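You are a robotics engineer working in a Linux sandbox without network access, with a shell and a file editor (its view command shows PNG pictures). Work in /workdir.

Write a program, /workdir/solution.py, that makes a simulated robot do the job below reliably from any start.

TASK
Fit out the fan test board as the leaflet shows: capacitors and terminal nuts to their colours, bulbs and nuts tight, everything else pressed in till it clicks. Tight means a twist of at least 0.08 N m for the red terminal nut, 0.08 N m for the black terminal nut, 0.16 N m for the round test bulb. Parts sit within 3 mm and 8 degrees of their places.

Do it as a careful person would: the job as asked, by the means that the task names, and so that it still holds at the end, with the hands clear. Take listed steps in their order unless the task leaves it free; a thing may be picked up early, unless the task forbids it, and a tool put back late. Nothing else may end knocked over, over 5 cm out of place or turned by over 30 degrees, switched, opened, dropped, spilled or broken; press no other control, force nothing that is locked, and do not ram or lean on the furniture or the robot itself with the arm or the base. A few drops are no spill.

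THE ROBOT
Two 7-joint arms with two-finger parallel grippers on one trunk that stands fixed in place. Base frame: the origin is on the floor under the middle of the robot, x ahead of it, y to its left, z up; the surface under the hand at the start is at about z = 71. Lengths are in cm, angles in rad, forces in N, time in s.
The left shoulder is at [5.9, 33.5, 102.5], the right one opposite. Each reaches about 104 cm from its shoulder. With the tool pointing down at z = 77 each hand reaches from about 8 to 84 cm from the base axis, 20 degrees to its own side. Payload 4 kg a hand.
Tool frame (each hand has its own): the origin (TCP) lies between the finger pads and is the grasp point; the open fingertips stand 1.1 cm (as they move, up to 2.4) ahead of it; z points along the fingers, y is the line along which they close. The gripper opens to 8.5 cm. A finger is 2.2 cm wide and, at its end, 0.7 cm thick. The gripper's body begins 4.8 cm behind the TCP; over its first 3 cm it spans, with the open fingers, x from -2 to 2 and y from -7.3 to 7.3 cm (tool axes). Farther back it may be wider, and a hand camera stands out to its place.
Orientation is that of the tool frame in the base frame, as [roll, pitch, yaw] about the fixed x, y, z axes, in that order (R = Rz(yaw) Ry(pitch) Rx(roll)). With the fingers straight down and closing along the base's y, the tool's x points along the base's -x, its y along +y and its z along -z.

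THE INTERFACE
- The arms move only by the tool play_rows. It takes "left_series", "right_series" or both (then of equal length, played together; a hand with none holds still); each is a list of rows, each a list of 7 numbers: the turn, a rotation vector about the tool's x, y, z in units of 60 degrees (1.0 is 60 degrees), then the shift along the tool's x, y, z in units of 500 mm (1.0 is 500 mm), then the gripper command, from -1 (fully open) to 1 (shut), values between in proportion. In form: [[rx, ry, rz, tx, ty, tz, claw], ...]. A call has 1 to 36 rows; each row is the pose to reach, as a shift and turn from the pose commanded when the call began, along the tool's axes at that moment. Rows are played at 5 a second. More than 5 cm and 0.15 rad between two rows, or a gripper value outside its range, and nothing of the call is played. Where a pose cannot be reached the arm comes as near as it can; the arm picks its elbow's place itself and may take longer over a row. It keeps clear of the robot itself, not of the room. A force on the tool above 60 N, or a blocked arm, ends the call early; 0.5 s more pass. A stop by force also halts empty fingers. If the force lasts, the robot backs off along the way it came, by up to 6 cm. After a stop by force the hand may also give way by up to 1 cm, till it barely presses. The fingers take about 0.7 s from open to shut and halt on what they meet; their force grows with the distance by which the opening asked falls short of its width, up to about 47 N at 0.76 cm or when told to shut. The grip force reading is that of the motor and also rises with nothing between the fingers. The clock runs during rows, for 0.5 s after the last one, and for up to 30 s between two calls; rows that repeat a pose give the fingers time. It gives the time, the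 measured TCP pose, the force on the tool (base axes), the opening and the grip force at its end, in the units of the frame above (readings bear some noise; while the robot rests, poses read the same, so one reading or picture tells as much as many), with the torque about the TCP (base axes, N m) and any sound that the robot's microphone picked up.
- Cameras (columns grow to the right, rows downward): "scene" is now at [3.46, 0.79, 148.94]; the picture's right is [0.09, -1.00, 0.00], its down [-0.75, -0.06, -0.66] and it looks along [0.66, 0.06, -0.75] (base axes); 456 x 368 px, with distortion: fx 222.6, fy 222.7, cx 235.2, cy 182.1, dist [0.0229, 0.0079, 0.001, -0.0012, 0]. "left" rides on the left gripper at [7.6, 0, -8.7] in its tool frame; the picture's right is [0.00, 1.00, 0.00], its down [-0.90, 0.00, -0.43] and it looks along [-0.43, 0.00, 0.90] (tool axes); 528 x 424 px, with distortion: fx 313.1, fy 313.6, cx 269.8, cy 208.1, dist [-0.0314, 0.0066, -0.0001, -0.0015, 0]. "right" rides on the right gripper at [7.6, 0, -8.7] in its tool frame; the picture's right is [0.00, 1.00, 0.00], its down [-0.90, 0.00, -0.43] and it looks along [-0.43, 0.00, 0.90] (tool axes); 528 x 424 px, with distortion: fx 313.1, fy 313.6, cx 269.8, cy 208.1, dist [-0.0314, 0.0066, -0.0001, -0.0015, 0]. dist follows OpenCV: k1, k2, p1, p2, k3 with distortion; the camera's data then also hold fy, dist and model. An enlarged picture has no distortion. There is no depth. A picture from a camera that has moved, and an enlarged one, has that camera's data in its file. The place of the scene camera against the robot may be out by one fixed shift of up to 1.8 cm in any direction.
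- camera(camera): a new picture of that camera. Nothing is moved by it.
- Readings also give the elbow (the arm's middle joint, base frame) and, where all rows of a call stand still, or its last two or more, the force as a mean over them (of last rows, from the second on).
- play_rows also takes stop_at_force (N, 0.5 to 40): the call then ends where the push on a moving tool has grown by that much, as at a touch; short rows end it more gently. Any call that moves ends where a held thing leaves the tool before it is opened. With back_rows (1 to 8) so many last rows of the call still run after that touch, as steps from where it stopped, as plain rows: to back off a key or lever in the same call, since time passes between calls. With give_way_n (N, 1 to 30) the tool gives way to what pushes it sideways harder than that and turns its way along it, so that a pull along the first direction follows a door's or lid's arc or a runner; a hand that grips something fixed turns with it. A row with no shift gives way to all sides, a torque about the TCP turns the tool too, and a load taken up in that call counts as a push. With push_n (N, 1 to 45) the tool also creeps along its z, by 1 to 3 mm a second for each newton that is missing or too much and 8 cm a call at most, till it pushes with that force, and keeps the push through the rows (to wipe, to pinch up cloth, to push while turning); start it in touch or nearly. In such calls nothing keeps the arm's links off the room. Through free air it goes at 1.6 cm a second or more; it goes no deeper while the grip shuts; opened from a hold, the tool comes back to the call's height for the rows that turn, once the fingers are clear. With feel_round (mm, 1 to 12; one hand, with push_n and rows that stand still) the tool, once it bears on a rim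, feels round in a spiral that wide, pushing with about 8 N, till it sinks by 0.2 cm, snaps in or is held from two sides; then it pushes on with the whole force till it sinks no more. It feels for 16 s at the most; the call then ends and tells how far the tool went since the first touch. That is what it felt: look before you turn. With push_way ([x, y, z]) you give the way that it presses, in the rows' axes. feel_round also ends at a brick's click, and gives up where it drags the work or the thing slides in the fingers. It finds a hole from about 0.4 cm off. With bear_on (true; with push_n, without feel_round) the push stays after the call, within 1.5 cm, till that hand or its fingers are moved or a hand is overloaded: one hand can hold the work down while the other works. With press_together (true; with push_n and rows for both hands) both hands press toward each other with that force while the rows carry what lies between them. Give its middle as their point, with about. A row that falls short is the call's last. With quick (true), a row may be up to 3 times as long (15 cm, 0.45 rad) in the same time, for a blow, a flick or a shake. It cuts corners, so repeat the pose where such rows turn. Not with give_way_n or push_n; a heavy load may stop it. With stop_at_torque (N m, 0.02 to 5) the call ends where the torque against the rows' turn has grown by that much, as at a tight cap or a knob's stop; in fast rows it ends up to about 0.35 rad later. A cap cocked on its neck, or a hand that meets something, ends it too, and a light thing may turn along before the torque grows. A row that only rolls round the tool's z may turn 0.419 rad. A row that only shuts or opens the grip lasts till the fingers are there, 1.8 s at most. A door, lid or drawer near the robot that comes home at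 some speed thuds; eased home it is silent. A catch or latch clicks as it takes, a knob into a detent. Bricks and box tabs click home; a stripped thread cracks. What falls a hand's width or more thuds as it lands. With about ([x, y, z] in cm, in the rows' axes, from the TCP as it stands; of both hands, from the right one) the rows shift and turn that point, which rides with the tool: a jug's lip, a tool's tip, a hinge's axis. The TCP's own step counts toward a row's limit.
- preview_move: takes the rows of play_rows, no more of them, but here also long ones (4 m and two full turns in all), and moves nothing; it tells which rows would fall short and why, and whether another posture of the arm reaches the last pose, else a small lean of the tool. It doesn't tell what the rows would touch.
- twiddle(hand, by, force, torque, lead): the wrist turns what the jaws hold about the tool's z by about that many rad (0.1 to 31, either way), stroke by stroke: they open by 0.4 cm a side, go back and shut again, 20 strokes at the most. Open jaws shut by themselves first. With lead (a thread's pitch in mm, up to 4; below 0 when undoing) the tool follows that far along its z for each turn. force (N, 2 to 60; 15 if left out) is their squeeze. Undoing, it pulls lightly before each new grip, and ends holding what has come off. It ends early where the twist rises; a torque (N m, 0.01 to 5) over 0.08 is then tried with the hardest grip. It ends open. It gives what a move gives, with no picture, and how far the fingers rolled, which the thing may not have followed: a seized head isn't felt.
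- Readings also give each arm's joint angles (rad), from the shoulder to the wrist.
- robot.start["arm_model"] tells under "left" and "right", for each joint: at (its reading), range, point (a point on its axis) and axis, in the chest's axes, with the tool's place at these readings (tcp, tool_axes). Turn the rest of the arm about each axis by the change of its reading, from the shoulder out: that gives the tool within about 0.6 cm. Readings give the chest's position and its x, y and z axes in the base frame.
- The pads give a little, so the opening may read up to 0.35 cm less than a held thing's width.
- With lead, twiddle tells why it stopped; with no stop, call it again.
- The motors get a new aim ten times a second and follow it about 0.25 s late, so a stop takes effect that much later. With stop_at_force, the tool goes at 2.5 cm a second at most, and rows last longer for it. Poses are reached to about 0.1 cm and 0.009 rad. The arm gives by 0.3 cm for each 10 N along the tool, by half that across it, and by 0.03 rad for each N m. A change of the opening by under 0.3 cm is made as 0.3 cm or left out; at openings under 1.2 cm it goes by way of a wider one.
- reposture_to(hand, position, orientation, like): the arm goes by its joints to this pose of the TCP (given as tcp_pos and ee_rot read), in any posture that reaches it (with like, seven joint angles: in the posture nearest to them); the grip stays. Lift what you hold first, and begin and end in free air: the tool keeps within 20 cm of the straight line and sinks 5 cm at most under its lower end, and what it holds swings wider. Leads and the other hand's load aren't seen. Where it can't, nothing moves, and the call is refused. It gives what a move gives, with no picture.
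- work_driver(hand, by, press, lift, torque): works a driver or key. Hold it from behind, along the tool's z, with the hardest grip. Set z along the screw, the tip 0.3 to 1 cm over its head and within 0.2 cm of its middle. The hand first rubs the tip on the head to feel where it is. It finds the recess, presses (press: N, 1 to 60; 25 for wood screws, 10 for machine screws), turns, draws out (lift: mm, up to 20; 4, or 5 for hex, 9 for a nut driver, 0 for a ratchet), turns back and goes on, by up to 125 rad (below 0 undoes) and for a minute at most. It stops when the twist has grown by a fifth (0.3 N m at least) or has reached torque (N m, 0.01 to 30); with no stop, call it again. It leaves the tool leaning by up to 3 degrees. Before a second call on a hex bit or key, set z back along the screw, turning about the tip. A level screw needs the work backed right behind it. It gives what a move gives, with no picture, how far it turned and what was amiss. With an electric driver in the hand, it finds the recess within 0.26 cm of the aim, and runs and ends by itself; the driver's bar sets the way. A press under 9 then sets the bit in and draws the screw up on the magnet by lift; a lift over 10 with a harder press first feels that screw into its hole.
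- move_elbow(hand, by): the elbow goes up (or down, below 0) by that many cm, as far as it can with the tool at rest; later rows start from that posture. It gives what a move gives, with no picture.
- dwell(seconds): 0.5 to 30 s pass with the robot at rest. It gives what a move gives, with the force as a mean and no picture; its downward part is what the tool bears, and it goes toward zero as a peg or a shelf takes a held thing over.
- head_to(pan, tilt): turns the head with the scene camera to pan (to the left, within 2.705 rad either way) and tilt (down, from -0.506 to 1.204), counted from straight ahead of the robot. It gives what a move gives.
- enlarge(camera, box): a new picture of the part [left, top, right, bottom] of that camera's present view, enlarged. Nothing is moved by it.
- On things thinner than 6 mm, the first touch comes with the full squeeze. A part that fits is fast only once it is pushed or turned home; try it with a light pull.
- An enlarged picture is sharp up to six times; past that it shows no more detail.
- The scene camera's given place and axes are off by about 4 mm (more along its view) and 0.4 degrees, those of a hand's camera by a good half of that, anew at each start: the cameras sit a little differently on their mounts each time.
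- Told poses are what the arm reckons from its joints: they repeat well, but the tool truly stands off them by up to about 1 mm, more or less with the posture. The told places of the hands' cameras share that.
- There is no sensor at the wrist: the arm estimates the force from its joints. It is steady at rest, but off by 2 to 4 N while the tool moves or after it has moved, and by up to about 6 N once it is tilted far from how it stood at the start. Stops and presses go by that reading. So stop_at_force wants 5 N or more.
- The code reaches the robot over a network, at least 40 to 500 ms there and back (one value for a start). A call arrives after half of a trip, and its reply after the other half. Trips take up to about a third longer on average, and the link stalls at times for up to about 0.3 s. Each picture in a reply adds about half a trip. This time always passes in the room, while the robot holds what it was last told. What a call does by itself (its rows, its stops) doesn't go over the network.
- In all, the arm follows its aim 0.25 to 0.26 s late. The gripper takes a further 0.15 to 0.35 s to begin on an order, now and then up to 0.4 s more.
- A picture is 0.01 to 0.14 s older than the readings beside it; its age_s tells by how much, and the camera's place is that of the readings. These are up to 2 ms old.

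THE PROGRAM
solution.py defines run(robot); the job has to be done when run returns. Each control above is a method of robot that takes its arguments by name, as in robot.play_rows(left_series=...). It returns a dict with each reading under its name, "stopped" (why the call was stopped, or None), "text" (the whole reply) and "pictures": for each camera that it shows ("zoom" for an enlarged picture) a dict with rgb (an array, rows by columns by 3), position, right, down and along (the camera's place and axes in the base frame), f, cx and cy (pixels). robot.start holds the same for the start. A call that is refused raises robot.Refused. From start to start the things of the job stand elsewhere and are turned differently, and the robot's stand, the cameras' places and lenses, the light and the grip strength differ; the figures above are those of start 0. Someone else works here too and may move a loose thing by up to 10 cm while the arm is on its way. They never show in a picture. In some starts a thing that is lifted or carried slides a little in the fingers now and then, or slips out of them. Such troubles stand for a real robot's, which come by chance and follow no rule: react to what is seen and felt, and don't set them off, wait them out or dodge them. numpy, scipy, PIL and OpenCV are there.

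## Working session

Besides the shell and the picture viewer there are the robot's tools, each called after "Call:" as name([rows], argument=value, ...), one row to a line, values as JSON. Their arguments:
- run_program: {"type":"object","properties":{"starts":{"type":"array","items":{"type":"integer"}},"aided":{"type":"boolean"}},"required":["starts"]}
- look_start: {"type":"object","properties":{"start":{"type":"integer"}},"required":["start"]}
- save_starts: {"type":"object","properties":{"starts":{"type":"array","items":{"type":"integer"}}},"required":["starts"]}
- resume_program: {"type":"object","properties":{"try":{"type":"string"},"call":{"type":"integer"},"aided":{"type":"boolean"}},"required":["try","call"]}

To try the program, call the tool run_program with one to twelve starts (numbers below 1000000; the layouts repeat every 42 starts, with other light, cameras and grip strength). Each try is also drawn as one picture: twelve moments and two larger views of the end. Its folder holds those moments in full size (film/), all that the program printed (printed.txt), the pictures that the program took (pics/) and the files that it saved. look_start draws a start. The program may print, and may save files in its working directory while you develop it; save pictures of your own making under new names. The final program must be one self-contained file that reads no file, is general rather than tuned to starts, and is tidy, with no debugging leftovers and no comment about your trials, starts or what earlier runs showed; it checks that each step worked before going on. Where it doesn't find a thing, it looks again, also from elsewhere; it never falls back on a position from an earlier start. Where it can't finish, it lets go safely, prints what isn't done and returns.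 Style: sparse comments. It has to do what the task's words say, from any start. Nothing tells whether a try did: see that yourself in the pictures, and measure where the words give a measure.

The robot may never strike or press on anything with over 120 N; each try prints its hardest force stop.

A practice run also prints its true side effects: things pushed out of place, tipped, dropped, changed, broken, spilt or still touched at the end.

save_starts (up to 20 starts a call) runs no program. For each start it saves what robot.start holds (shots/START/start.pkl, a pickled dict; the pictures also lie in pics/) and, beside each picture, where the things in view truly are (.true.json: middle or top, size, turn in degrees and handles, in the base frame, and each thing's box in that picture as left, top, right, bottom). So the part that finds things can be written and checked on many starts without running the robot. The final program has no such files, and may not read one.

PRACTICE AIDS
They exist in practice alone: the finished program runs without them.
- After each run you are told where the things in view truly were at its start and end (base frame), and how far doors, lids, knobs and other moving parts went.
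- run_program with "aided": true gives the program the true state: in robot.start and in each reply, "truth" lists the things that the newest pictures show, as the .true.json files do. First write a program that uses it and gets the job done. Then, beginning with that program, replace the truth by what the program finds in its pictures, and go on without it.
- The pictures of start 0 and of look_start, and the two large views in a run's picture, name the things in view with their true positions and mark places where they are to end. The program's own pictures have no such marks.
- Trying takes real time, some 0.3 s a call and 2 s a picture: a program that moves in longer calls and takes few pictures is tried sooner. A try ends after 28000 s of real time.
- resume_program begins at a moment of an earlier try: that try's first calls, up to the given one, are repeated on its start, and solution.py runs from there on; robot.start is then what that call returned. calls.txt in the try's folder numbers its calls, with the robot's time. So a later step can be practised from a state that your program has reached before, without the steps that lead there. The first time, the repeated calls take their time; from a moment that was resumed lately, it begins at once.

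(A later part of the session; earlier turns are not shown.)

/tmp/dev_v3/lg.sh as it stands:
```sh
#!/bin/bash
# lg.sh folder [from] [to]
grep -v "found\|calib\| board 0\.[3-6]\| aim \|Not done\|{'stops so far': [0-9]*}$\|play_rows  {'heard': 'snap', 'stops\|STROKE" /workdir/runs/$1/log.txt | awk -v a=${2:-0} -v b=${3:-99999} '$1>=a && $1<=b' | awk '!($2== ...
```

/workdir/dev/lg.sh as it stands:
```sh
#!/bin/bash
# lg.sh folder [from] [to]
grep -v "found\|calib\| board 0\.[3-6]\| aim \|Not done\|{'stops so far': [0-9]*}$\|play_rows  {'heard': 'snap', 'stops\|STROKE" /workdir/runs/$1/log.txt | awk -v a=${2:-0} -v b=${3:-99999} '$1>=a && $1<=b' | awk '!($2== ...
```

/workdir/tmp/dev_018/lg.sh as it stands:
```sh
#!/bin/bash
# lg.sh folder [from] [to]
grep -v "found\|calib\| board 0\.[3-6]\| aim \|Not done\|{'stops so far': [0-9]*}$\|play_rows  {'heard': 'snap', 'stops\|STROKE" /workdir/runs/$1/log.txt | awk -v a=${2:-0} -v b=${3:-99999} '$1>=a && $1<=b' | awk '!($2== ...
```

Call:
run_program(starts=[42,44,45,50,52,54,55,56,57,58,59,60])

```text
start 42: the program ran to its end; ended at 2126 s after 988 calls; force stops 0; side effects: none; picture: runs/022_start42/film.png
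truly, at the start (base frame, cm): fan test board middle [60.5, -1.0, 74.7], turned -90.0 degrees; white rocker module middle [56.9, -20.5, 72.9], turned 101.0 degrees; white rocker module middle [56.2, -28.4, 73.3], turned -90.0 degrees; white rocker module middle [54.4, -33.0, 72.9], turned 37.0 degrees; white rocker module middle [69.1, -45.0, 72.6], turned -49.0 degrees; cream regulator module middle [50.0, -25.8, 73.7], turned -30.0 degrees; black regulator knob middle [43.7, -17.8, 72.3], turned -19.0 degrees; red neon lens middle [41.9, -38.0, 72.6], turned -53.0 degrees; white test capacitor middle [76.2, -34.0, 72.2], turned -2.0 degrees; yellow test capacitor middle [69.1, -23.0, 72.6], turned -26.0 degrees; blue test capacitor middle [74.8, -25.1, 72.2], turned -158.0 degrees; green test capacitor middle [78.7, -32.9, 72.2], turned 176.0 degrees; porcelain fuse carrier middle [44.9, 14.5, 72.0], turned -101.0 degrees; porcelain fuse carrier middle [54.7, 29.5, 73.7], turned -90.0 degrees; porcelain fuse carrier middle [54.7, 21.5, 73.7], turned -90.0 degrees; black shorting link middle [49.9, 38.7, 72.5], turned 153.0 degrees
truly, at the end (base frame, cm): fan test board middle [60.2, -1.1, 74.7], turned -91.0 degrees; white rocker module middle [60.1, -5.8, 76.0], turned 89.0 degrees; white rocker module middle [60.2, -1.5, 76.0], turned 88.0 degrees; white rocker module middle [60.0, -10.1, 76.0], turned -91.0 degrees; white rocker module middle [59.9, -14.4, 76.0], turned 89.0 degrees; cream regulator module middle [60.4, 10.1, 76.3], turned 89.0 degrees; black regulator knob middle [60.4, 10.1, 78.0], turned -96.0 degrees; red neon lens middle [60.3, 3.9, 75.9], turned 48.0 degrees; white test capacitor middle [67.4, -1.6, 77.9], turned -110.0 degrees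; yellow test capacitor middle [67.3, -5.9, 78.0], turned -112.0 degrees; blue test capacitor middle [67.2, -10.2, 77.9], turned -103.0 degrees; green test capacitor middle [67.1, -14.5, 77.9], turned 117.0 degrees; porcelain fuse carrier middle [53.2, 12.0, 77.7], turned 89.0 degrees; porcelain fuse carrier middle [53.1, 7.8, 77.7], turned -91.0 degrees; porcelain fuse carrier middle [53.1, 3.6, 77.7], turned 89.0 degrees; black shorting link middle [52.9, -5.7, 76.3], turned 89.0 degrees

start 44: the program ran to its end; ended at 1817 s after 900 calls; force stops 0; side effects: none; picture: runs/022_start44/film.png
truly, at the start (base frame, cm): fan test board middle [55.5, 9.0, 74.7], turned -90.0 degrees; white rocker module middle [51.2, -12.2, 73.3], turned -90.0 degrees; white rocker module middle [51.2, -18.4, 73.3], turned -90.0 degrees; white rocker module middle [51.4, -29.1, 72.9], turned -67.0 degrees; white rocker module middle [35.1, -19.5, 72.8], turned -180.0 degrees; cream regulator module middle [37.1, -4.3, 72.9], turned 154.0 degrees; black regulator knob middle [40.7, -18.7, 72.7], turned -146.0 degrees; red neon lens middle [38.6, -28.0, 72.6], turned -87.0 degrees; white test capacitor middle [61.0, -10.7, 73.0], turned -62.0 degrees; yellow test capacitor middle [69.2, -14.9, 72.2], turned -18.0 degrees; blue test capacitor middle [65.4, -30.7, 72.2], turned 68.0 degrees; green test capacitor middle [59.7, -23.3, 73.0], turned 17.0 degrees; porcelain fuse carrier middle [41.9, 47.3, 72.9], turned -65.0 degrees; porcelain fuse carrier middle [49.2, 39.7, 73.7], turned -89.0 degrees; porcelain fuse carrier middle [49.4, 31.7, 73.7], turned -89.0 degrees; black shorting link middle [40.6, 24.3, 71.7], turned 125.0 degrees
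truly, at the end (base frame, cm): fan test board middle [55.5, 8.9, 74.7], turned -91.0 degrees; white rocker module middle [55.5, 8.5, 76.0], turned -91.0 degrees; white rocker module middle [55.5, 4.2, 76.0], turned 89.0 degrees; white rocker module middle [55.4, -0.1, 76.0], turned -90.0 degrees; white rocker module middle [55.4, -4.4, 76.0], turned 89.0 degrees; cream regulator module middle [55.6, 20.1, 76.3], turned -90.0 degrees; black regulator knob middle [55.6, 20.1, 78.0], turned -147.0 degrees; red neon lens middle [55.6, 13.9, 75.9], turned 69.0 degrees; white test capacitor middle [62.7, 8.5, 77.9], turned 176.0 degrees; yellow test capacitor middle [62.7, 4.2, 77.9], turned -137.0 degrees; blue test capacitor middle [62.6, -0.1, 77.9], turned -45.0 degrees; green test capacitor middle [62.6, -4.4, 77.9], turned 90.0 degrees; porcelain fuse carrier middle [48.5, 22.0, 77.7], turned -91.0 degrees; porcelain fuse carrier middle [48.4, 13.6, 77.7], turned -91.0 degrees; porcelain fuse carrier middle [48.4, 17.8, 77.6], turned -91.0 degrees; black shorting link middle [48.3, 4.3, 76.3], turned -91.0 degrees

start 45: the program ran to its end; ended at 2121 s after 1054 calls; force stops 0; side effects: none; picture: runs/022_start45/film.png
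truly, at the start (base frame, cm): fan test board middle [70.5, -1.0, 74.7], turned -90.0 degrees; white rocker module middle [63.6, -26.3, 72.9], turned -79.0 degrees; white rocker module middle [56.9, -26.2, 72.9], turned -6.0 degrees; white rocker module middle [67.1, -34.2, 72.9], turned -95.0 degrees; white rocker module middle [70.1, -41.1, 72.9], turned 11.0 degrees; cream regulator module middle [52.3, -16.6, 73.4], turned 37.0 degrees; black regulator knob middle [61.6, -34.1, 72.7], turned -127.0 degrees; red neon lens middle [51.7, -29.7, 72.6], turned 70.0 degrees; white test capacitor middle [88.2, -29.3, 72.2], turned 0.0 degrees; yellow test capacitor middle [73.3, -31.4, 73.0], turned 120.0 degrees; blue test capacitor middle [79.4, -33.4, 72.6], turned 54.0 degrees; green test capacitor middle [81.6, -19.5, 72.2], turned 2.0 degrees; porcelain fuse carrier middle [64.7, 37.5, 73.7], turned -90.0 degrees; porcelain fuse carrier middle [52.1, 20.6, 72.8], turned -176.0 degrees; porcelain fuse carrier middle [61.6, 22.3, 72.8], turned 142.0 degrees; black shorting link middle [53.4, 36.9, 72.5], turned 130.0 degrees
truly, at the end (base frame, cm): fan test board middle [70.4, -1.0, 74.7], turned -90.0 degrees; white rocker module middle [70.3, -5.7, 76.0], turned 90.0 degrees; white rocker module middle [70.4, -1.4, 76.0], turned 90.0 degrees; white rocker module middle [70.3, -14.3, 76.0], turned -91.0 degrees; white rocker module middle [70.3, -10.0, 76.0], turned -90.0 degrees; cream regulator module middle [70.5, 10.2, 76.3], turned 90.0 degrees; black regulator knob middle [70.5, 10.2, 78.0], turned 142.0 degrees; red neon lens middle [70.4, 4.0, 75.9], turned -57.0 degrees; white test capacitor middle [77.6, -1.5, 77.9], turned 108.0 degrees; yellow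 test capacitor middle [77.5, -5.8, 77.9], turned -153.0 degrees; blue test capacitor middle [77.5, -10.1, 77.9], turned -160.0 degrees; green test capacitor middle [77.5, -14.4, 77.9], turned -146.0 degrees; porcelain fuse carrier middle [63.2, 3.6, 77.7], turned -90.0 degrees; porcelain fuse carrier middle [63.3, 12.0, 77.7], turned 90.0 degrees; porcelain fuse carrier middle [63.3, 7.8, 77.7], turned -90.0 degrees; red terminal nut middle [63.1, -10.2, 77.0], turned 95.0 degrees

start 50: the program ran to its end; ended at 2488 s after 1035 calls; force stops 0; side effects: none; picture: runs/022_start50/film.png
truly, at the start (base frame, cm): fan test board middle [55.5, -6.0, 74.7], turned -90.0 degrees; white rocker module middle [55.8, -41.1, 72.9], turned -102.0 degrees; white rocker module middle [48.9, -36.8, 72.9], turned -48.0 degrees; white rocker module middle [46.2, -42.5, 72.9], turned 3.0 degrees; white rocker module middle [54.3, -47.8, 72.9], turned -122.0 degrees; cream regulator module middle [37.9, -32.0, 73.7], turned -40.0 degrees; black regulator knob middle [39.0, -44.6, 72.7], turned -58.0 degrees; red neon lens middle [57.1, -28.7, 72.6], turned -85.0 degrees; white test capacitor middle [65.4, -29.1, 72.2], turned 119.0 degrees; yellow test capacitor middle [70.0, -29.6, 72.2], turned -53.0 degrees; blue test capacitor middle [60.4, -35.0, 73.0], turned 95.0 degrees; green test capacitor middle [68.3, -36.8, 72.2], turned -158.0 degrees; porcelain fuse carrier middle [51.5, 33.0, 73.7], turned -92.0 degrees; porcelain fuse carrier middle [51.2, 25.0, 73.7], turned -92.0 degrees; porcelain fuse carrier middle [50.9, 17.1, 73.7], turned -92.0 degrees; black shorting link middle [40.0, 32.9, 72.5], turned -147.0 degrees
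truly, at the end (base frame, cm): fan test board middle [55.4, -5.9, 74.7], turned -90.0 degrees; white rocker module middle [55.4, -10.6, 76.0], turned 90.0 degrees; white rocker module middle [55.4, -6.3, 76.0], turned 90.0 degrees; white rocker module middle [55.4, -14.9, 76.0], turned 90.0 degrees; white rocker module middle [55.4, -19.2, 76.0], turned -90.0 degrees; cream regulator module middle [55.5, 5.3, 76.3], turned 90.0 degrees; black regulator knob middle [55.5, 5.3, 78.0], turned 61.0 degrees; red neon lens middle [55.4, -0.9, 75.9], turned -27.0 degrees; white test capacitor middle [62.6, -6.4, 77.9], turned 76.0 degrees; yellow test capacitor middle [62.6, -10.7, 77.9], turned 14.0 degrees; blue test capacitor middle [62.6, -15.0, 77.9], turned -4.0 degrees; green test capacitor middle [62.6, -19.3, 77.9], turned -150.0 degrees; porcelain fuse carrier middle [48.3, 7.1, 77.7], turned -90.0 degrees; porcelain fuse carrier middle [48.3, 2.9, 77.7], turned 90.0 degrees; porcelain fuse carrier middle [48.3, -1.3, 77.7], turned 90.0 degrees; black shorting link middle [48.2, -10.6, 76.3], turned -90.0 degrees

start 52: the program ran to its end; ended at 2231 s after 1074 calls; force stops 0; side effects: none; picture: runs/022_start52/film.png
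truly, at the start (base frame, cm): fan test board middle [70.5, -11.0, 74.7], turned -90.0 degrees; white rocker module middle [66.5, -46.3, 72.9], turned -107.0 degrees; white rocker module middle [61.2, -40.1, 72.9], turned -93.0 degrees; white rocker module middle [66.0, -38.3, 72.9], turned 172.0 degrees; white rocker module middle [69.3, -56.0, 72.4], turned -82.0 degrees; cream regulator module middle [52.8, -41.5, 73.7], turned -42.0 degrees; black regulator knob middle [51.5, -31.6, 72.7], turned 72.0 degrees; red neon lens middle [61.7, -32.4, 72.6], turned 174.0 degrees; white test capacitor middle [80.0, -38.5, 72.2], turned 109.0 degrees; yellow test capacitor middle [90.1, -44.3, 72.2], turned -52.0 degrees; blue test capacitor middle [80.5, -31.2, 72.2], turned -136.0 degrees; green test capacitor middle [85.2, -54.0, 72.2], turned -36.0 degrees; porcelain fuse carrier middle [64.8, 27.4, 73.7], turned -90.0 degrees; porcelain fuse carrier middle [64.9, 19.4, 73.7], turned -90.0 degrees; porcelain fuse carrier middle [59.1, 29.0, 72.9], turned -16.0 degrees; black shorting link middle [59.5, 12.0, 72.5], turned -38.0 degrees
truly, at the end (base frame, cm): fan test board middle [70.4, -11.0, 74.7], turned -90.0 degrees; white rocker module middle [70.5, -20.0, 76.0], turned -90.0 degrees; white rocker module middle [70.5, -24.3, 76.0], turned -90.0 degrees; white rocker module middle [70.5, -15.7, 76.0], turned 90.0 degrees; white rocker module middle [70.4, -11.4, 76.0], turned 90.0 degrees; cream regulator module middle [70.4, 0.2, 76.3], turned 90.0 degrees; black regulator knob middle [70.4, 0.2, 78.0], turned 176.0 degrees; red neon lens middle [70.4, -6.0, 75.9], turned -4.0 degrees; white test capacitor middle [77.7, -11.3, 77.9], turned -14.0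 degrees; yellow test capacitor middle [77.7, -15.6, 77.9], turned -149.0 degrees; blue test capacitor middle [77.7, -19.9, 77.9], turned 42.0 degrees; green test capacitor middle [77.7, -24.2, 77.9], turned 59.0 degrees; porcelain fuse carrier middle [63.2, -2.2, 77.7], turned 90.0 degrees; porcelain fuse carrier middle [63.2, -6.4, 77.7], turned -90.0 degrees; porcelain fuse carrier middle [63.2, 2.0, 77.7], turned -90.0 degrees; black shorting link middle [63.2, -11.4, 76.3], turned -89.0 degrees

start 54: the program ran to its end; ended at 2645 s after 1087 calls; force stops 1, the hardest at 60 N; side effects: none; picture: runs/022_start54/film.png
truly, at the start (base frame, cm): fan test board middle [70.5, 9.0, 74.7], turned -90.0 degrees; white rocker module middle [53.6, -25.8, 72.9], turned -78.0 degrees; white rocker module middle [67.0, -15.2, 72.9], turned -61.0 degrees; white rocker module middle [63.9, -25.5, 72.9], turned -54.0 degrees; white rocker module middle [69.3, -35.9, 72.6], turned -103.0 degrees; cream regulator module middle [60.5, -18.6, 73.7], turned 98.0 degrees; black regulator knob middle [53.6, -2.1, 71.9], turned 49.0 degrees; red neon lens middle [61.3, -10.6, 72.6], turned 13.0 degrees; white test capacitor middle [74.8, -22.8, 73.0], turned -127.0 degrees; yellow test capacitor middle [72.4, -18.4, 73.0], turned 177.0 degrees; blue test capacitor middle [85.2, -16.8, 72.2], turned 62.0 degrees; green test capacitor middle [76.6, -28.9, 73.0], turned -153.0 degrees; porcelain fuse carrier middle [64.7, 47.5, 73.7], turned -90.0 degrees; porcelain fuse carrier middle [59.8, 43.7, 72.9], turned -36.0 degrees; porcelain fuse carrier middle [64.7, 31.5, 73.7], turned -90.0 degrees; black shorting link middle [60.2, 49.3, 72.5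], turned -10.0 degrees
truly, at the end (base frame, cm): fan test board middle [70.5, 9.0, 74.7], turned -90.0 degrees; white rocker module middle [70.5, 8.6, 76.0], turned 90.0 degrees; white rocker module middle [70.4, -4.3, 76.0], turned -90.0 degrees; white rocker module middle [70.5, 0.0, 76.0], turned 90.0 degrees; white rocker module middle [70.5, 4.3, 76.0], turned -90.0 degrees; cream regulator module middle [70.5, 20.2, 76.3], turned 90.0 degrees; black regulator knob middle [70.5, 20.2, 78.0], turned -139.0 degrees; red neon lens middle [70.5, 14.0, 75.9], turned 26.0 degrees; white test capacitor middle [77.7, 8.6, 77.9], turned -7.0 degrees; yellow test capacitor middle [77.7, 4.3, 77.9], turned -141.0 degrees; blue test capacitor middle [77.7, 0.0, 77.9], turned -151.0 degrees; green test capacitor middle [77.7, -4.3, 77.9], turned -54.0 degrees; porcelain fuse carrier middle [63.3, 17.8, 77.7], turned -90.0 degrees; porcelain fuse carrier middle [63.3, 22.0, 77.7], turned -90.0 degrees; porcelain fuse carrier middle [63.3, 13.6, 77.7], turned 90.0 degrees; black shorting link middle [63.3, 8.6, 76.3], turned 90.0 degrees

start 55: the program ran to its end; ended at 2190 s after 1158 calls; force stops 0; side effects: none; picture: runs/022_start55/film.png
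truly, at the start (base frame, cm): fan test board middle [70.5, -1.0, 74.7], turned -90.0 degrees; white rocker module middle [68.2, -38.9, 72.9], turned -84.0 degrees; white rocker module middle [53.2, -10.3, 72.1], turned -177.0 degrees; white rocker module middle [71.8, -26.7, 72.9], turned 103.0 degrees; white rocker module middle [59.6, -42.0, 72.9], turned 164.0 degrees; cream regulator module middle [54.5, -20.8, 73.7], turned 134.0 degrees; black regulator knob middle [60.5, -29.5, 72.7], turned 33.0 degrees; red neon lens middle [67.2, -29.0, 72.6], turned 85.0 degrees; white test capacitor middle [72.5, -32.2, 73.0], turned -74.0 degrees; yellow test capacitor middle [80.5, -25.2, 72.2], turned 88.0 degrees; blue test capacitor middle [85.2, -20.8, 72.2], turned 7.0 degrees; green test capacitor middle [78.7, -20.8, 72.7], turned 32.0 degrees; porcelain fuse carrier middle [60.0, 39.0, 72.9], turned -43.0 degrees; porcelain fuse carrier middle [51.7, 39.6, 72.8], turned 177.0 degrees; porcelain fuse carrier middle [64.7, 21.5, 73.7], turned -90.0 degrees; black shorting link middle [54.9, 10.9, 71.7], turned -149.0 degrees
truly, at the end (base frame, cm): fan test board middle [70.3, -0.9, 74.7], turned -91.0 degrees; white rocker module middle [70.1, -9.9, 76.0], turned 90.0 degrees; white rocker module middle [70.2, -5.6, 76.0], turned 89.0 degrees; white rocker module middle [70.1, -14.2, 76.0], turned -91.0 degrees; white rocker module middle [70.2, -1.3, 76.0], turned -90.0 degrees; cream regulator module middle [70.4, 10.3, 76.3], turned 89.0 degrees; black regulator knob middle [70.4, 10.3, 78.0], turned 46.0 degrees; red neon lens middle [70.3, 4.1, 75.9], turned -3.0 degrees; white test capacitor middle [77.4, -1.4, 77.9], turned -74.0 degrees; yellow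 test capacitor middle [77.4, -5.7, 77.9], turned 156.0 degrees; blue test capacitor middle [77.3, -10.0, 78.0], turned -54.0 degrees; green test capacitor middle [77.3, -14.3, 77.9], turned -169.0 degrees; porcelain fuse carrier middle [63.3, 12.2, 77.7], turned -91.0 degrees; porcelain fuse carrier middle [63.2, 8.0, 77.7], turned 89.0 degrees; porcelain fuse carrier middle [63.2, 3.8, 77.7], turned 89.0 degrees; black shorting link middle [63.0, -5.5, 76.3], turned 89.0 degrees

start 56: the program ran to its end; ended at 1992 s after 872 calls; force stops 1, the hardest at 60 N; side effects: none; picture: runs/022_start56/film.png
truly, at the start (base frame, cm): fan test board middle [60.5, -1.0, 74.7], turned -90.0 degrees; white rocker module middle [57.4, -34.5, 72.9], turned 92.0 degrees; white rocker module middle [43.8, -31.4, 72.9], turned 163.0 degrees; white rocker module middle [61.0, -28.1, 72.9], turned 82.0 degrees; white rocker module middle [45.6, -42.8, 72.9], turned -120.0 degrees; cream regulator module middle [47.7, -25.4, 73.7], turned -2.0 degrees; black regulator knob middle [50.1, -33.0, 72.7], turned 161.0 degrees; red neon lens middle [55.3, -21.6, 72.6], turned 177.0 degrees; white test capacitor middle [67.3, -29.5, 73.0], turned -36.0 degrees; yellow test capacitor middle [70.5, -34.8, 72.2], turned -47.0 degrees; blue test capacitor middle [63.3, -23.5, 73.0], turned 163.0 degrees; green test capacitor middle [70.5, -21.6, 72.2], turned -38.0 degrees; porcelain fuse carrier middle [54.7, 37.5, 73.7], turned -90.0 degrees; porcelain fuse carrier middle [52.3, 32.1, 73.0], turned 45.0 degrees; porcelain fuse carrier middle [43.6, 16.1, 72.6], turned -90.0 degrees; black shorting link middle [46.2, 39.0, 73.6], turned -90.0 degrees
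truly, at the end (base frame, cm): fan test board middle [60.5, -1.0, 74.7], turned -90.0 degrees; white rocker module middle [60.5, -1.4, 76.0], turned 91.0 degrees; white rocker module middle [60.5, -10.0, 76.0], turned 90.0 degrees; white rocker module middle [60.5, -5.7, 76.0], turned -90.0 degrees; white rocker module middle [60.5, -14.3, 76.0], turned -90.0 degrees; cream regulator module middle [60.5, 10.2, 76.3], turned -89.0 degrees; black regulator knob middle [60.5, 10.2, 78.0], turned 177.0 degrees; red neon lens middle [60.5, 4.0, 75.9], turned -78.0 degrees; white test capacitor middle [67.7, -1.4, 77.9], turned -11.0 degrees; yellow test capacitor middle [67.7, -5.7, 77.9], turned -41.0 degrees; blue test capacitor middle [67.7, -10.0, 78.0], turned 34.0 degrees; green test capacitor middle [67.7, -14.3, 77.9], turned 12.0 degrees; porcelain fuse carrier middle [53.3, 3.6, 77.7], turned 90.0 degrees; porcelain fuse carrier middle [53.3, 12.0, 77.6], turned -90.0 degrees; porcelain fuse carrier middle [53.3, 7.8, 77.7], turned 90.0 degrees; black shorting link middle [53.3, -1.4, 76.3], turned -90.0 degrees

start 57: the program ran to its end; ended at 2177 s after 1100 calls; force stops 0; side effects: none; picture: runs/022_start57/film.png
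truly, at the start (base frame, cm): fan test board middle [70.5, -6.0, 74.7], turned -90.0 degrees; white rocker module middle [69.1, -26.4, 72.9], turned 103.0 degrees; white rocker module middle [68.0, -37.8, 72.9], turned -32.0 degrees; white rocker module middle [60.6, -44.2, 72.9], turned 79.0 degrees; white rocker module middle [61.8, -49.3, 72.9], turned -86.0 degrees; cream regulator module middle [52.8, -19.9, 72.9], turned -76.0 degrees; black regulator knob middle [55.7, -30.8, 72.7], turned 48.0 degrees; red neon lens middle [70.5, -31.5, 72.6], turned -132.0 degrees; white test capacitor middle [84.3, -39.9, 72.2], turned 20.0 degrees; yellow test capacitor middle [75.5, -37.7, 73.0], turned 102.0 degrees; blue test capacitor middle [74.2, -45.8, 74.1], turned -90.0 degrees; green test capacitor middle [80.5, -32.1, 72.2], turned -24.0 degrees; porcelain fuse carrier middle [60.8, 13.5, 72.8], turned -107.0 degrees; porcelain fuse carrier middle [64.5, 22.1, 72.8], turned -81.0 degrees; porcelain fuse carrier middle [54.8, 10.1, 72.5], turned -86.0 degrees; black shorting link middle [57.9, 34.2, 73.6], turned -86.0 degrees
truly, at the end (base frame, cm): fan test board middle [70.3, -6.1, 74.7], turned -90.0 degrees; white rocker module middle [70.3, -6.5, 76.0], turned 90.0 degrees; white rocker module middle [70.3, -10.8, 76.0], turned 90.0 degrees; white rocker module middle [70.3, -15.1, 76.0], turned -90.0 degrees; white rocker module middle [70.2, -19.4, 76.0], turned 90.0 degrees; cream regulator module middle [70.3, 5.1, 76.3], turned -90.0 degrees; black regulator knob middle [70.3, 5.1, 78.0], turned -30.0 degrees; red neon lens middle [70.3, -1.1, 75.9], turned -31.0 degrees; white test capacitor middle [77.5, -6.5, 77.9], turned -45.0 degrees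; yellow test capacitor middle [77.5, -10.8, 77.9], turned -57.0 degrees; blue test capacitor middle [77.4, -15.1, 78.0], turned -105.0 degrees; green test capacitor middle [77.4, -19.4, 77.9], turned -150.0 degrees; porcelain fuse carrier middle [63.1, 2.7, 77.7], turned -90.0 degrees; porcelain fuse carrier middle [63.1, -1.5, 77.6], turned 90.0 degrees; porcelain fuse carrier middle [63.1, 6.9, 77.7], turned 90.0 degrees; black shorting link middle [63.1, -6.5, 76.3], turned 90.0 degrees

start 58: the program ran to its end; ended at 2110 s after 942 calls; force stops 0; side effects: none; picture: runs/022_start58/film.png
truly, at the start (base frame, cm): fan test board middle [65.5, -1.0, 74.7], turned -90.0 degrees; white rocker module middle [46.4, -28.7, 72.9], turned 164.0 degrees; white rocker module middle [66.5, -20.4, 72.9], turned 74.0 degrees; white rocker module middle [49.4, -10.5, 72.1], turned 86.0 degrees; white rocker module middle [46.3, -40.3, 72.9], turned 136.0 degrees; cream regulator module middle [48.0, -16.6, 73.3], turned -108.0 degrees; black regulator knob middle [50.7, -34.3, 72.7], turned -116.0 degrees; red neon lens middle [56.9, -22.1, 72.6], turned 9.0 degrees; white test capacitor middle [67.4, -38.3, 73.0], turned 108.0 degrees; yellow test capacitor middle [82.9, -32.4, 72.2], turned -55.0 degrees; blue test capacitor middle [74.8, -34.4, 72.6], turned -46.0 degrees; green test capacitor middle [80.5, -21.5, 72.2], turned -26.0 degrees; porcelain fuse carrier middle [54.8, 37.3, 72.8], turned -14.0 degrees; porcelain fuse carrier middle [48.8, 32.1, 72.8], turned -97.0 degrees; porcelain fuse carrier middle [57.1, 27.9, 73.0], turned 76.0 degrees; black shorting link middle [55.3, 32.5, 72.5], turned 41.0 degrees
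truly, at the end (base frame, cm): fan test board middle [65.3, -1.0, 74.7], turned -90.0 degrees; white rocker module middle [65.3, -5.7, 76.0], turned 91.0 degrees; white rocker module middle [65.4, -10.0, 76.0], turned -89.0 degrees; white rocker module middle [65.4, -14.3, 76.0], turned -89.0 degrees; white rocker module middle [65.3, -1.4, 76.0], turned -90.0 degrees; cream regulator module middle [65.2, 10.2, 76.3], turned 91.0 degrees; black regulator knob middle [65.2, 10.2, 78.0], turned -87.0 degrees; red neon lens middle [65.3, 4.0, 75.9], turned -56.0 degrees; white test capacitor middle [72.5, -1.4, 78.0], turned 4.0 degrees; yellow test capacitor middle [72.5, -5.7, 77.9], turned -75.0 degrees; blue test capacitor middle [72.6, -10.0, 77.9], turned -131.0 degrees; green test capacitor middle [72.6, -14.3, 77.9], turned -59.0 degrees; porcelain fuse carrier middle [58.0, 11.9, 77.7], turned 90.0 degrees; porcelain fuse carrier middle [58.1, 3.5, 77.7], turned 90.0 degrees; porcelain fuse carrier middle [58.1, 7.7, 77.7], turned 90.0 degrees; black shorting link middle [58.1, -5.8, 76.3], turned 91.0 degrees

start 59: the program ran to its end; ended at 2146 s after 1100 calls; force stops 0; side effects: none; picture: runs/022_start59/film.png
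truly, at the start (base frame, cm): fan test board middle [70.5, -6.0, 74.7], turned -90.0 degrees; white rocker module middle [51.6, -42.3, 72.9], turned -175.0 degrees; white rocker module middle [51.5, -36.4, 72.9], turned 152.0 degrees; white rocker module middle [61.6, -30.5, 72.9], turned -6.0 degrees; white rocker module middle [65.2, -46.6, 72.9], turned -173.0 degrees; cream regulator module middle [55.1, -22.3, 73.4], turned -171.0 degrees; black regulator knob middle [60.5, -35.7, 72.7], turned -74.0 degrees; red neon lens middle [59.7, -43.9, 72.6], turned 39.0 degrees; white test capacitor middle [73.7, -34.2, 73.0], turned 89.0 degrees; yellow test capacitor middle [80.2, -41.4, 72.2], turned -73.0 degrees; blue test capacitor middle [85.5, -25.1, 72.2], turned -105.0 degrees; green test capacitor middle [80.3, -32.0, 72.2], turned 64.0 degrees; porcelain fuse carrier middle [65.1, 32.7, 73.7], turned -91.0 degrees; porcelain fuse carrier middle [61.4, 21.9, 72.8], turned -48.0 degrees; porcelain fuse carrier middle [54.8, 23.0, 72.8], turned 104.0 degrees; black shorting link middle [55.7, 33.3, 73.6], turned 178.0 degrees
truly, at the end (base frame, cm): fan test board middle [70.4, -5.9, 74.7], turned -90.0 degrees; white rocker module middle [70.4, -10.6, 76.0], turned 90.0 degrees; white rocker module middle [70.4, -14.9, 76.0], turned 91.0 degrees; white rocker module middle [70.4, -19.2, 76.0], turned 90.0 degrees; white rocker module middle [70.4, -6.3, 76.0], turned 90.0 degrees; cream regulator module middle [70.4, 5.3, 76.3], turned -90.0 degrees; black regulator knob middle [70.4, 5.3, 78.0], turned 150.0 degrees; red neon lens middle [70.4, -0.9, 75.9], turned 2.0 degrees; white test capacitor middle [77.6, -6.3, 77.9], turned -4.0 degrees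; yellow test capacitor middle [77.6, -10.6, 77.9], turned -71.0 degrees; blue test capacitor middle [77.6, -14.9, 77.9], turned -17.0 degrees; green test capacitor middle [77.6, -19.2, 77.9], turned 123.0 degrees; porcelain fuse carrier middle [63.2, -1.3, 77.7], turned -90.0 degrees; porcelain fuse carrier middle [63.2, 7.1, 77.7], turned -90.0 degrees; porcelain fuse carrier middle [63.2, 2.9, 77.7], turned -90.0 degrees; black shorting link middle [63.2, -6.3, 76.3], turned -89.0 degrees

start 60: the program ran to its end; ended at 2013 s after 949 calls; force stops 0; side effects: none; picture: runs/022_start60/film.png
truly, at the start (base frame, cm): fan test board middle [70.5, 9.0, 74.7], turned -90.0 degrees; white rocker module middle [59.2, -16.5, 72.9], turned -132.0 degrees; white rocker module middle [51.7, -23.0, 72.9], turned 155.0 degrees; white rocker module middle [66.1, -15.0, 72.9], turned -177.0 degrees; white rocker module middle [66.2, -30.8, 73.3], turned -90.0 degrees; cream regulator module middle [53.2, -6.5, 73.3], turned 69.0 degrees; black regulator knob middle [60.2, -21.2, 72.7], turned -1.0 degrees; red neon lens middle [52.3, -27.3, 72.6], turned 52.0 degrees; white test capacitor middle [76.0, -28.2, 73.0], turned 156.0 degrees; yellow test capacitor middle [76.7, -23.3, 73.0], turned 128.0 degrees; blue test capacitor middle [87.4, -15.8, 72.2], turned -82.0 degrees; green test capacitor middle [81.5, -16.9, 72.2], turned -119.0 degrees; porcelain fuse carrier middle [62.1, 28.3, 72.8], turned -94.0 degrees; porcelain fuse carrier middle [55.2, 37.5, 72.8], turned 169.0 degrees; porcelain fuse carrier middle [65.4, 32.2, 73.7], turned -90.0 degrees; black shorting link middle [54.2, 20.9, 71.7], turned 38.0 degrees
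truly, at the end (base frame, cm): fan test board middle [70.5, 9.0, 74.7], turned -90.0 degrees; white rocker module middle [70.5, 4.3, 76.0], turned -90.0 degrees; white rocker module middle [70.5, -4.3, 76.0], turned -90.0 degrees; white rocker module middle [70.5, 0.0, 76.0], turned -90.0 degrees; white rocker module middle [70.5, 8.6, 76.0], turned -90.0 degrees; cream regulator module middle [70.5, 20.2, 76.3], turned 90.0 degrees; black regulator knob middle [70.5, 20.2, 78.0], turned 75.0 degrees; red neon lens middle [70.5, 14.0, 75.9], turned 48.0 degrees; white test capacitor middle [77.7, 8.6, 77.9], turned -168.0 degrees; yellow test capacitor middle [77.7, 4.3, 77.9], turned -34.0 degrees; blue test capacitor middle [77.7, 0.0, 77.9], turned 16.0 degrees; green test capacitor middle [77.7, -4.3, 77.9], turned 29.0 degrees; porcelain fuse carrier middle [63.3, 17.8, 77.7], turned 90.0 degrees; porcelain fuse carrier middle [63.3, 22.0, 77.7], turned 90.0 degrees; porcelain fuse carrier middle [63.3, 13.6, 77.7], turned -90.0 degrees; black shorting link middle [63.3, 4.3, 76.3], turned -90.0 degrees
```

```bash
cd /workdir; for d in runs/022_start*; do echo "== $d"; grep -E "SETBACK|Not done|SCREWED|Traceback|END|nudge|shift|blocked|passed its limit|UNWIND|REFUSED|board moved|heard': '[^s]|thud|crack" $d/log.txt | sed 's/  */ /g' | cut -c1-170; done
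```

```text
== runs/022_start42
 680.3 SETBACK the yellow capacitor is not where it was
 690.4 board moved [0.02 0.05 0.03] [ 0. -0. 0.1]
 1180.7 SETBACK the link slipped
 1198.5 board moved [-0.5 0.05 0.01] [ 0. -0. 0.2]
 1538.3 SCREWED red nut 37.61 True
 1766.5 SCREWED black nut 38.05 True
 1926.1 SCREWED bulb 18.26 True
 2118.1 SCREWED bulb 19.08 True
 2125.6 END cpu 137 real 3103
== runs/022_start44
 1290.9 SCREWED red nut 39.54 True
 1498.7 SCREWED black nut 38.06 True
 1652.7 SCREWED bulb 17.23 True
 1809.0 SCREWED bulb 17.21 True
 1816.7 END cpu 110 real 2682
== runs/022_start45
 890.1 > shift right 5.2 w 2.4 (array([ 81.2, -20.7, 74.1]), 'tilt', 15) 0.5
 1516.0 SCREWED red nut 40.03 True
 1711.7 SCREWED black nut 40.64 True
 1930.0 SCREWED bulb 18.39 True
 2114.9 SCREWED bulb 18.84 True
 2121.4 END cpu 114 real 3057
== runs/022_start50
 1126.7 SETBACK the fuse is not in its place
 1207.3 board moved [ 0.06 -0.05 -0.01] [ 0. -0. 0.1]
 1207.3 SETBACK there is no way to take the fuse
 1230.8 SETBACK there is no way to take the fuse
 1249.4 SETBACK there is no way to take the fuse
 1266.5 SETBACK there is no way to take the fuse
 1284.3 SETBACK there is no way to take the fuse
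 1301.4 SETBACK there is no way to take the fuse
 1318.7 SETBACK there is no way to take the fuse
 1336.2 SETBACK there is no way to take the fuse
 1695.8 SCREWED red nut 41.32 True
 1904.7 SCREWED black nut 41.22 True
 2081.4 SCREWED bulb 18.1 True
 2254.3 SCREWED bulb 17.56 True
 2256.4 SETBACK there is no way to take the fuse
 2270.9 board moved [-0.09 0.1 0.01] [ 0. 0. -0.2]
 2270.9 SETBACK there is no way to take the fuse
 2288.6 SETBACK there is no way to take the fuse
 2305.4 SETBACK there is no way to take the fuse
 2322.2 > shift left 1.9 w 4.6 (array([48. , 0.9, 79.4]), 'tilt', 1) 0.5
 2366.8 SETBACK the fuse is not where it was
 2487.5 END cpu 190 real 3329
== runs/022_start52
 323.9 SETBACK the rocker is not where it was
 763.3 > shift right 1.3 w 2.4 (array([ 80.6, -30.9, 73.9]), 'tilt', 18) 0.5
 901.3 > shift right 3.2 w 4.6 (array([ 84.7, -53.6, 73.9]), 'tilt', 30) 0.5
 925.3 > shift right 0.5 w 2.4 (array([ 62.5, -43.4, 74.3]), 'tilt', 0) 0.5
 947.7 > shift right 0.5 w 2.4 (array([ 62.3, -42.7, 74.3]), 'tilt', 0) 0.5
 1614.8 SCREWED red nut 41.12 True
 1789.4 SCREWED black nut 41.39 True
 2017.5 SCREWED bulb 18.97 True
 2223.3 SCREWED bulb 18.32 True
 2230.7 END cpu 134 real 3083
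== runs/022_start54
 257.1 SETBACK the rocker is not where it was
 295.5 SETBACK the rocker slipped
 528.7 ! left play_rows stopped in row 8 (left hand): the arm was blocked; the commanded pose is now the measured one {'heard': 'snap'}
 1078.5 ! left play_rows stopped in row 5 (left hand): the force on the tool passed its limit at 60 N (the readings are from after the {'heard': 'snap'}
 1111.2 SETBACK the green capacitor slipped
 1343.1 > shift left 2.4 w 4.6 (array([60.1, 43.5, 74.8]), 'tilt', 7) 0.5
 1902.0 SCREWED red nut 38.4 True
 2157.7 SCREWED black nut 38.02 True
 2387.8 SCREWED bulb 19.09 True
 2637.5 SCREWED bulb 18.91 True
 2644.8 END cpu 134 real 3697
== runs/022_start55
 698.4 ! left play_rows stopped in row 8 (left hand): the arm was blocked; the commanded pose is now the measured one {'heard': 'snap'}
 749.1 SETBACK the yellow capacitor slipped
 1213.8 board moved [ 0.05 -0.03 0.01] [ 0. -0. -0.5]
 1444.6 SCREWED red nut 40.1 True
 1666.9 SCREWED black nut 38.08 True
 1883.3 SCREWED bulb 18.2 True
 1936.2 SETBACK the left hand missed the bulb
 1960.5 SETBACK the left hand missed the bulb
 2182.0 SCREWED bulb 18.99 True
 2190.1 END cpu 127 real 3078
== runs/022_start56
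 780.0 board moved [ 0.12 -0.01 0.01] [-0. -0. 0.]
 980.1 ! right play_rows stopped in row 6 (right hand): the force on the tool passed its limit at 60 N (the readings are from after the {'heard': 'snap'}
 1483.5 SCREWED red nut 37.65 True
 1667.8 SCREWED black nut 40.49 True
 1835.2 SCREWED bulb 18.34 True
 1984.1 SCREWED bulb 17.64 True
 1992.3 END cpu 118 real 2875
== runs/022_start57
 597.0 ! right play_rows stopped in row 8 (right hand): the arm was blocked; the commanded pose is now the measured one {'heard': 'snap'}
 674.4 SETBACK the white capacitor is not where it was
 683.7 board moved [-0.06 0.03 0. ] [-0. -0. 0.2]
 1422.6 SCREWED red nut 40.6 True
 1623.6 SCREWED black nut 38.06 True
 1834.5 SCREWED bulb 18.55 True
 1836.3 > shift left 0.7 w 4.5 (array([64.2, 28.5, 74.9]), 'tilt', 15) 0.5
 1886.1 SETBACK the bulb slipped
 2169.6 SCREWED bulb 18.48 True
 2176.8 END cpu 122 real 3055
== runs/022_start58
 1039.6 > shift left 1.6 w 3.2 (array([53.9, 31.6, 74.5]), 'tilt', 2) 0.5
 1524.4 SCREWED red nut 38.09 True
 1723.0 SCREWED black nut 38.16 True
 1937.3 SCREWED bulb 18.83 True
 2101.3 SCREWED bulb 18.69 True
 2109.7 END cpu 109 real 2954
== runs/022_start59
 429.4 SETBACK the regulator is not where it was
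 446.3 board moved [0.05 0.04 0.01] [ 0. -0. 0.]
 535.2 > shift right 5.5 w 2.6 (array([ 60.3, -43.8, 74.3]), 'tilt', 1) 0.5
 753.0 > shift right 3.7 w 4.6 (array([ 85.2, -25. , 73.8]), 'tilt', 30) 0.5
 852.4 > shift right 3.0 w 4.6 (array([ 80.3, -32. , 73.9]), 'tilt', 15) 0.5
 1526.3 SCREWED red nut 40.74 True
 1683.9 SCREWED black nut 38.89 True
 1889.7 SCREWED bulb 18.79 True
 2138.6 SCREWED bulb 18.81 True
 2145.5 END cpu 129 real 2972
== runs/022_start60
 408.7 ! left play_rows stopped in row 8 (left hand): the arm was blocked; the commanded pose is now the measured one {'heard': 'snap'}
 450.7 SETBACK the knob is not where it was
 467.7 board moved [-0.02 0.06 0. ] [-0. -0. -0.1]
 667.9 ! left play_rows stopped in row 8 (left hand): the arm was blocked; the commanded pose is now the measured one {'heard': 'snap'}
 1015.1 > shift left 1.4 w 4.6 (array([54.4, 37.7, 74.2]), 'tilt', 2) 0.5
 1440.8 SCREWED red nut 38.2 True
 1630.7 SCREWED black nut 41.33 True
 1829.0 SCREWED bulb 19.04 True
 2006.3 SCREWED bulb 19.16 True
 2012.9 END cpu 120 real 2820
```

```bash
cd /workdir && W=170 dev/lg.sh 022_start50 1050 1260; echo ...; W=170 dev/lg.sh 022_start50 2300 2500; ls runs/022_start50/film; ls runs/022_start50/dbg | awk -F_ '$1>=1080 && $1<=1235' | grep jpg | tr '\n' ' '
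```

```text
 1053.3 > insert left 0.7 w 2.0 ([48.2, -1.3, 79.6]), 'tilt', 0) 0.5
 1069.2 TOUCH fuse -0.39 of 1.1 [0.09 0.04]
 1071.7 PUSHED fuse [0.08 0.02 0.06] 0.37 True [-0.8 1.3 22.6]
 1077.4 ===== 12 fuse at (-7.2, 8.8) on the board cpu 88 real 1497
 1077.4 > pick left 1.4 w 4.6 ([51.4, 33. , 75.6]), 'tilt', 2) 0.5
 1082.8 sees 0.46 [0.14 0.09]
 1090.8 in hand 0.19 new 6 [0.8 7.9] [-0.73 0. 0.31] [ 0. -19.9 0. ] SLID
 1093.5 > insert left 1.4 w 4.6 ([48.2, 2.7, 79.8]), 'tilt', 20) 0.5
 1106.6 TOUCH fuse -1.16 of 1.1 [ 0.02 -0.02]
 1109.1 PUSHED fuse [ 0.04 -0.06 -0.11] 0.24 False [-3.3 0.1 23.2]
 1124.8 thumb touches -0.91 expected 0.0
 1126.7 SETBACK the fuse is not in its place
 1140.6 inspect [48.23 2.93 71.03] missing ['fuse']
 1140.6 > pick left 1.4 w 4.6 ([51.1, 24.9, 75.7]), 'tilt', 2) 0.5
 1149.6 sees 0.49 [0.15 0.08]
 1161.1 > insert left 0.8 w 4.6 ([48.2, 3.1, 79.4]), 'tilt', 0) 0.5
 1175.5 TOUCH fuse 0.22 of 1.1 [ 0.06 -0.03]
 1180.8 FELT -0.39 [ 0.07 -0.1 ]
 1180.8 in hand 0.11 touched 0 [0.53 0.53] [10.8] [-0.01 0. 0.01] [ 0. -0.1 -0.1] 
 1184.0 PUSHED fuse [ 0.08 -0.13 0.22] 0.39 True [-4.1 1.8 26.2]
 1189.8 ===== 13 fuse at (-7.2, 13.0) on the board cpu 95 real 1646
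 1207.3 board moved [ 0.06 -0.05 -0.01] [ 0. -0. 0.1]
 1207.3 inspect [44.44 -5.94 71.01] missing []
 1207.3 ways [(inf, 'fuse'), (inf, 'fuse')]
 1207.3 SETBACK there is no way to take the fuse
 1230.8 inspect [48.07 1.32 71. ] missing []
 1230.8 ways [(inf, 'fuse'), (inf, 'fuse')]
 1230.8 SETBACK there is no way to take the fuse
 1249.4 inspect [48.04 0.77 71. ] missing []
 1249.4 ways [(inf, 'fuse'), (inf, 'fuse')]
 1249.4 SETBACK there is no way to take the fuse
...
 2305.4 inspect [47.96 0.86 71. ] missing []
 2305.4 ways [(inf, 'fuse'), (inf, 'fuse')]
 2305.4 SETBACK there is no way to take the fuse
 2322.2 inspect [47.97 0.87 71. ] missing []
 2322.2 ways [(7.6, 'fuse'), (6.4, 'fuse')]
 2322.2 > shift left 1.9 w 4.6 ([48. , 0.9, 79.4]), 'tilt', 1) 0.5
 2331.3 sees 0.36 [0.05 0.01]
 2343.3 > set down left 0.4 w 4.6 ([42.3, 20.3, 74.9]), 'tilt', 3) 0.5
 2356.8 > pick right 3.6 w 4.6 ([41.9, 21. , 74.6]), 'tilt', 18) 0.5
 2366.8 sees 0.06 [0.36 0.19]
 2366.8 SETBACK the fuse is not where it was
 2396.7 inspect [42.48 20.07 71. ] missing []
 2396.7 > pick left 3.5 w 4.6 ([41.6, 21.6, 74.4]), 'tilt', 10) 0.5
 2405.6 sees 0.44 [0.03 0.02]
 2415.9 > hand over right 3.2 w 2.0 0.5
 2433.3 taker sees 0.52 [-0.07 -0.09 -0.03]
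 2448.4 > insert right 1.0 w 2.0 ([48.2, 7.2, 79.6]), 'tilt', 0) 0.5
 2461.0 board 0.71 [ 0.1 -0.07 0.01] -0.2
 2470.8 TOUCH fuse -0.46 of 1.1 [0.03 0.09]
 2473.4 PUSHED fuse [0.03 0.03 0.07] 0.45 True [-0.8 -3.3 26.4]
 2479.8 ===== 20 None cpu 190 real 3324
 2487.5 END cpu 190 real 3329
00_0s.png
01_86s.png
02_159s.png
03_256s.png
04_397s.png
05_616s.png
06_853s.png
07_1178s.png
08_1458s.png
09_1805s.png
10_2119s.png
11_2488s.png
1082.8_124_pick.jpg 1090.8_125_hand.jpg 1096.7_126_hand.jpg 1096.7_127_board.jpg 1099.7_128_hand.jpg 1099.7_129_board.jpg 1111.5_130_hand.jpg 1119.0_131_board.jpg 1140.6_132_inspect.jpg 1140.6_133_inspect.jpg 1140.6_134_inspect.jpg 1140.6_135_inspect.jpg 1149.6_136_pick.jpg 1158.1_137_hand.jpg 1167.2_138_hand.jpg 1167.2_139_board.jpg 1170.2_140_hand.jpg 1170.2_141_board.jpg 1180.8_142_hand.jpg 1207.3_143_inspect.jpg 1207.3_144_inspect.jpg 1207.3_145_inspect.jpg 1207.3_146_inspect.jpg 1230.8_147_inspect.jpg 1230.8_148_inspect.jpg 1230.8_149_inspect.jpg 1230.8_150_inspect.jpg 
```

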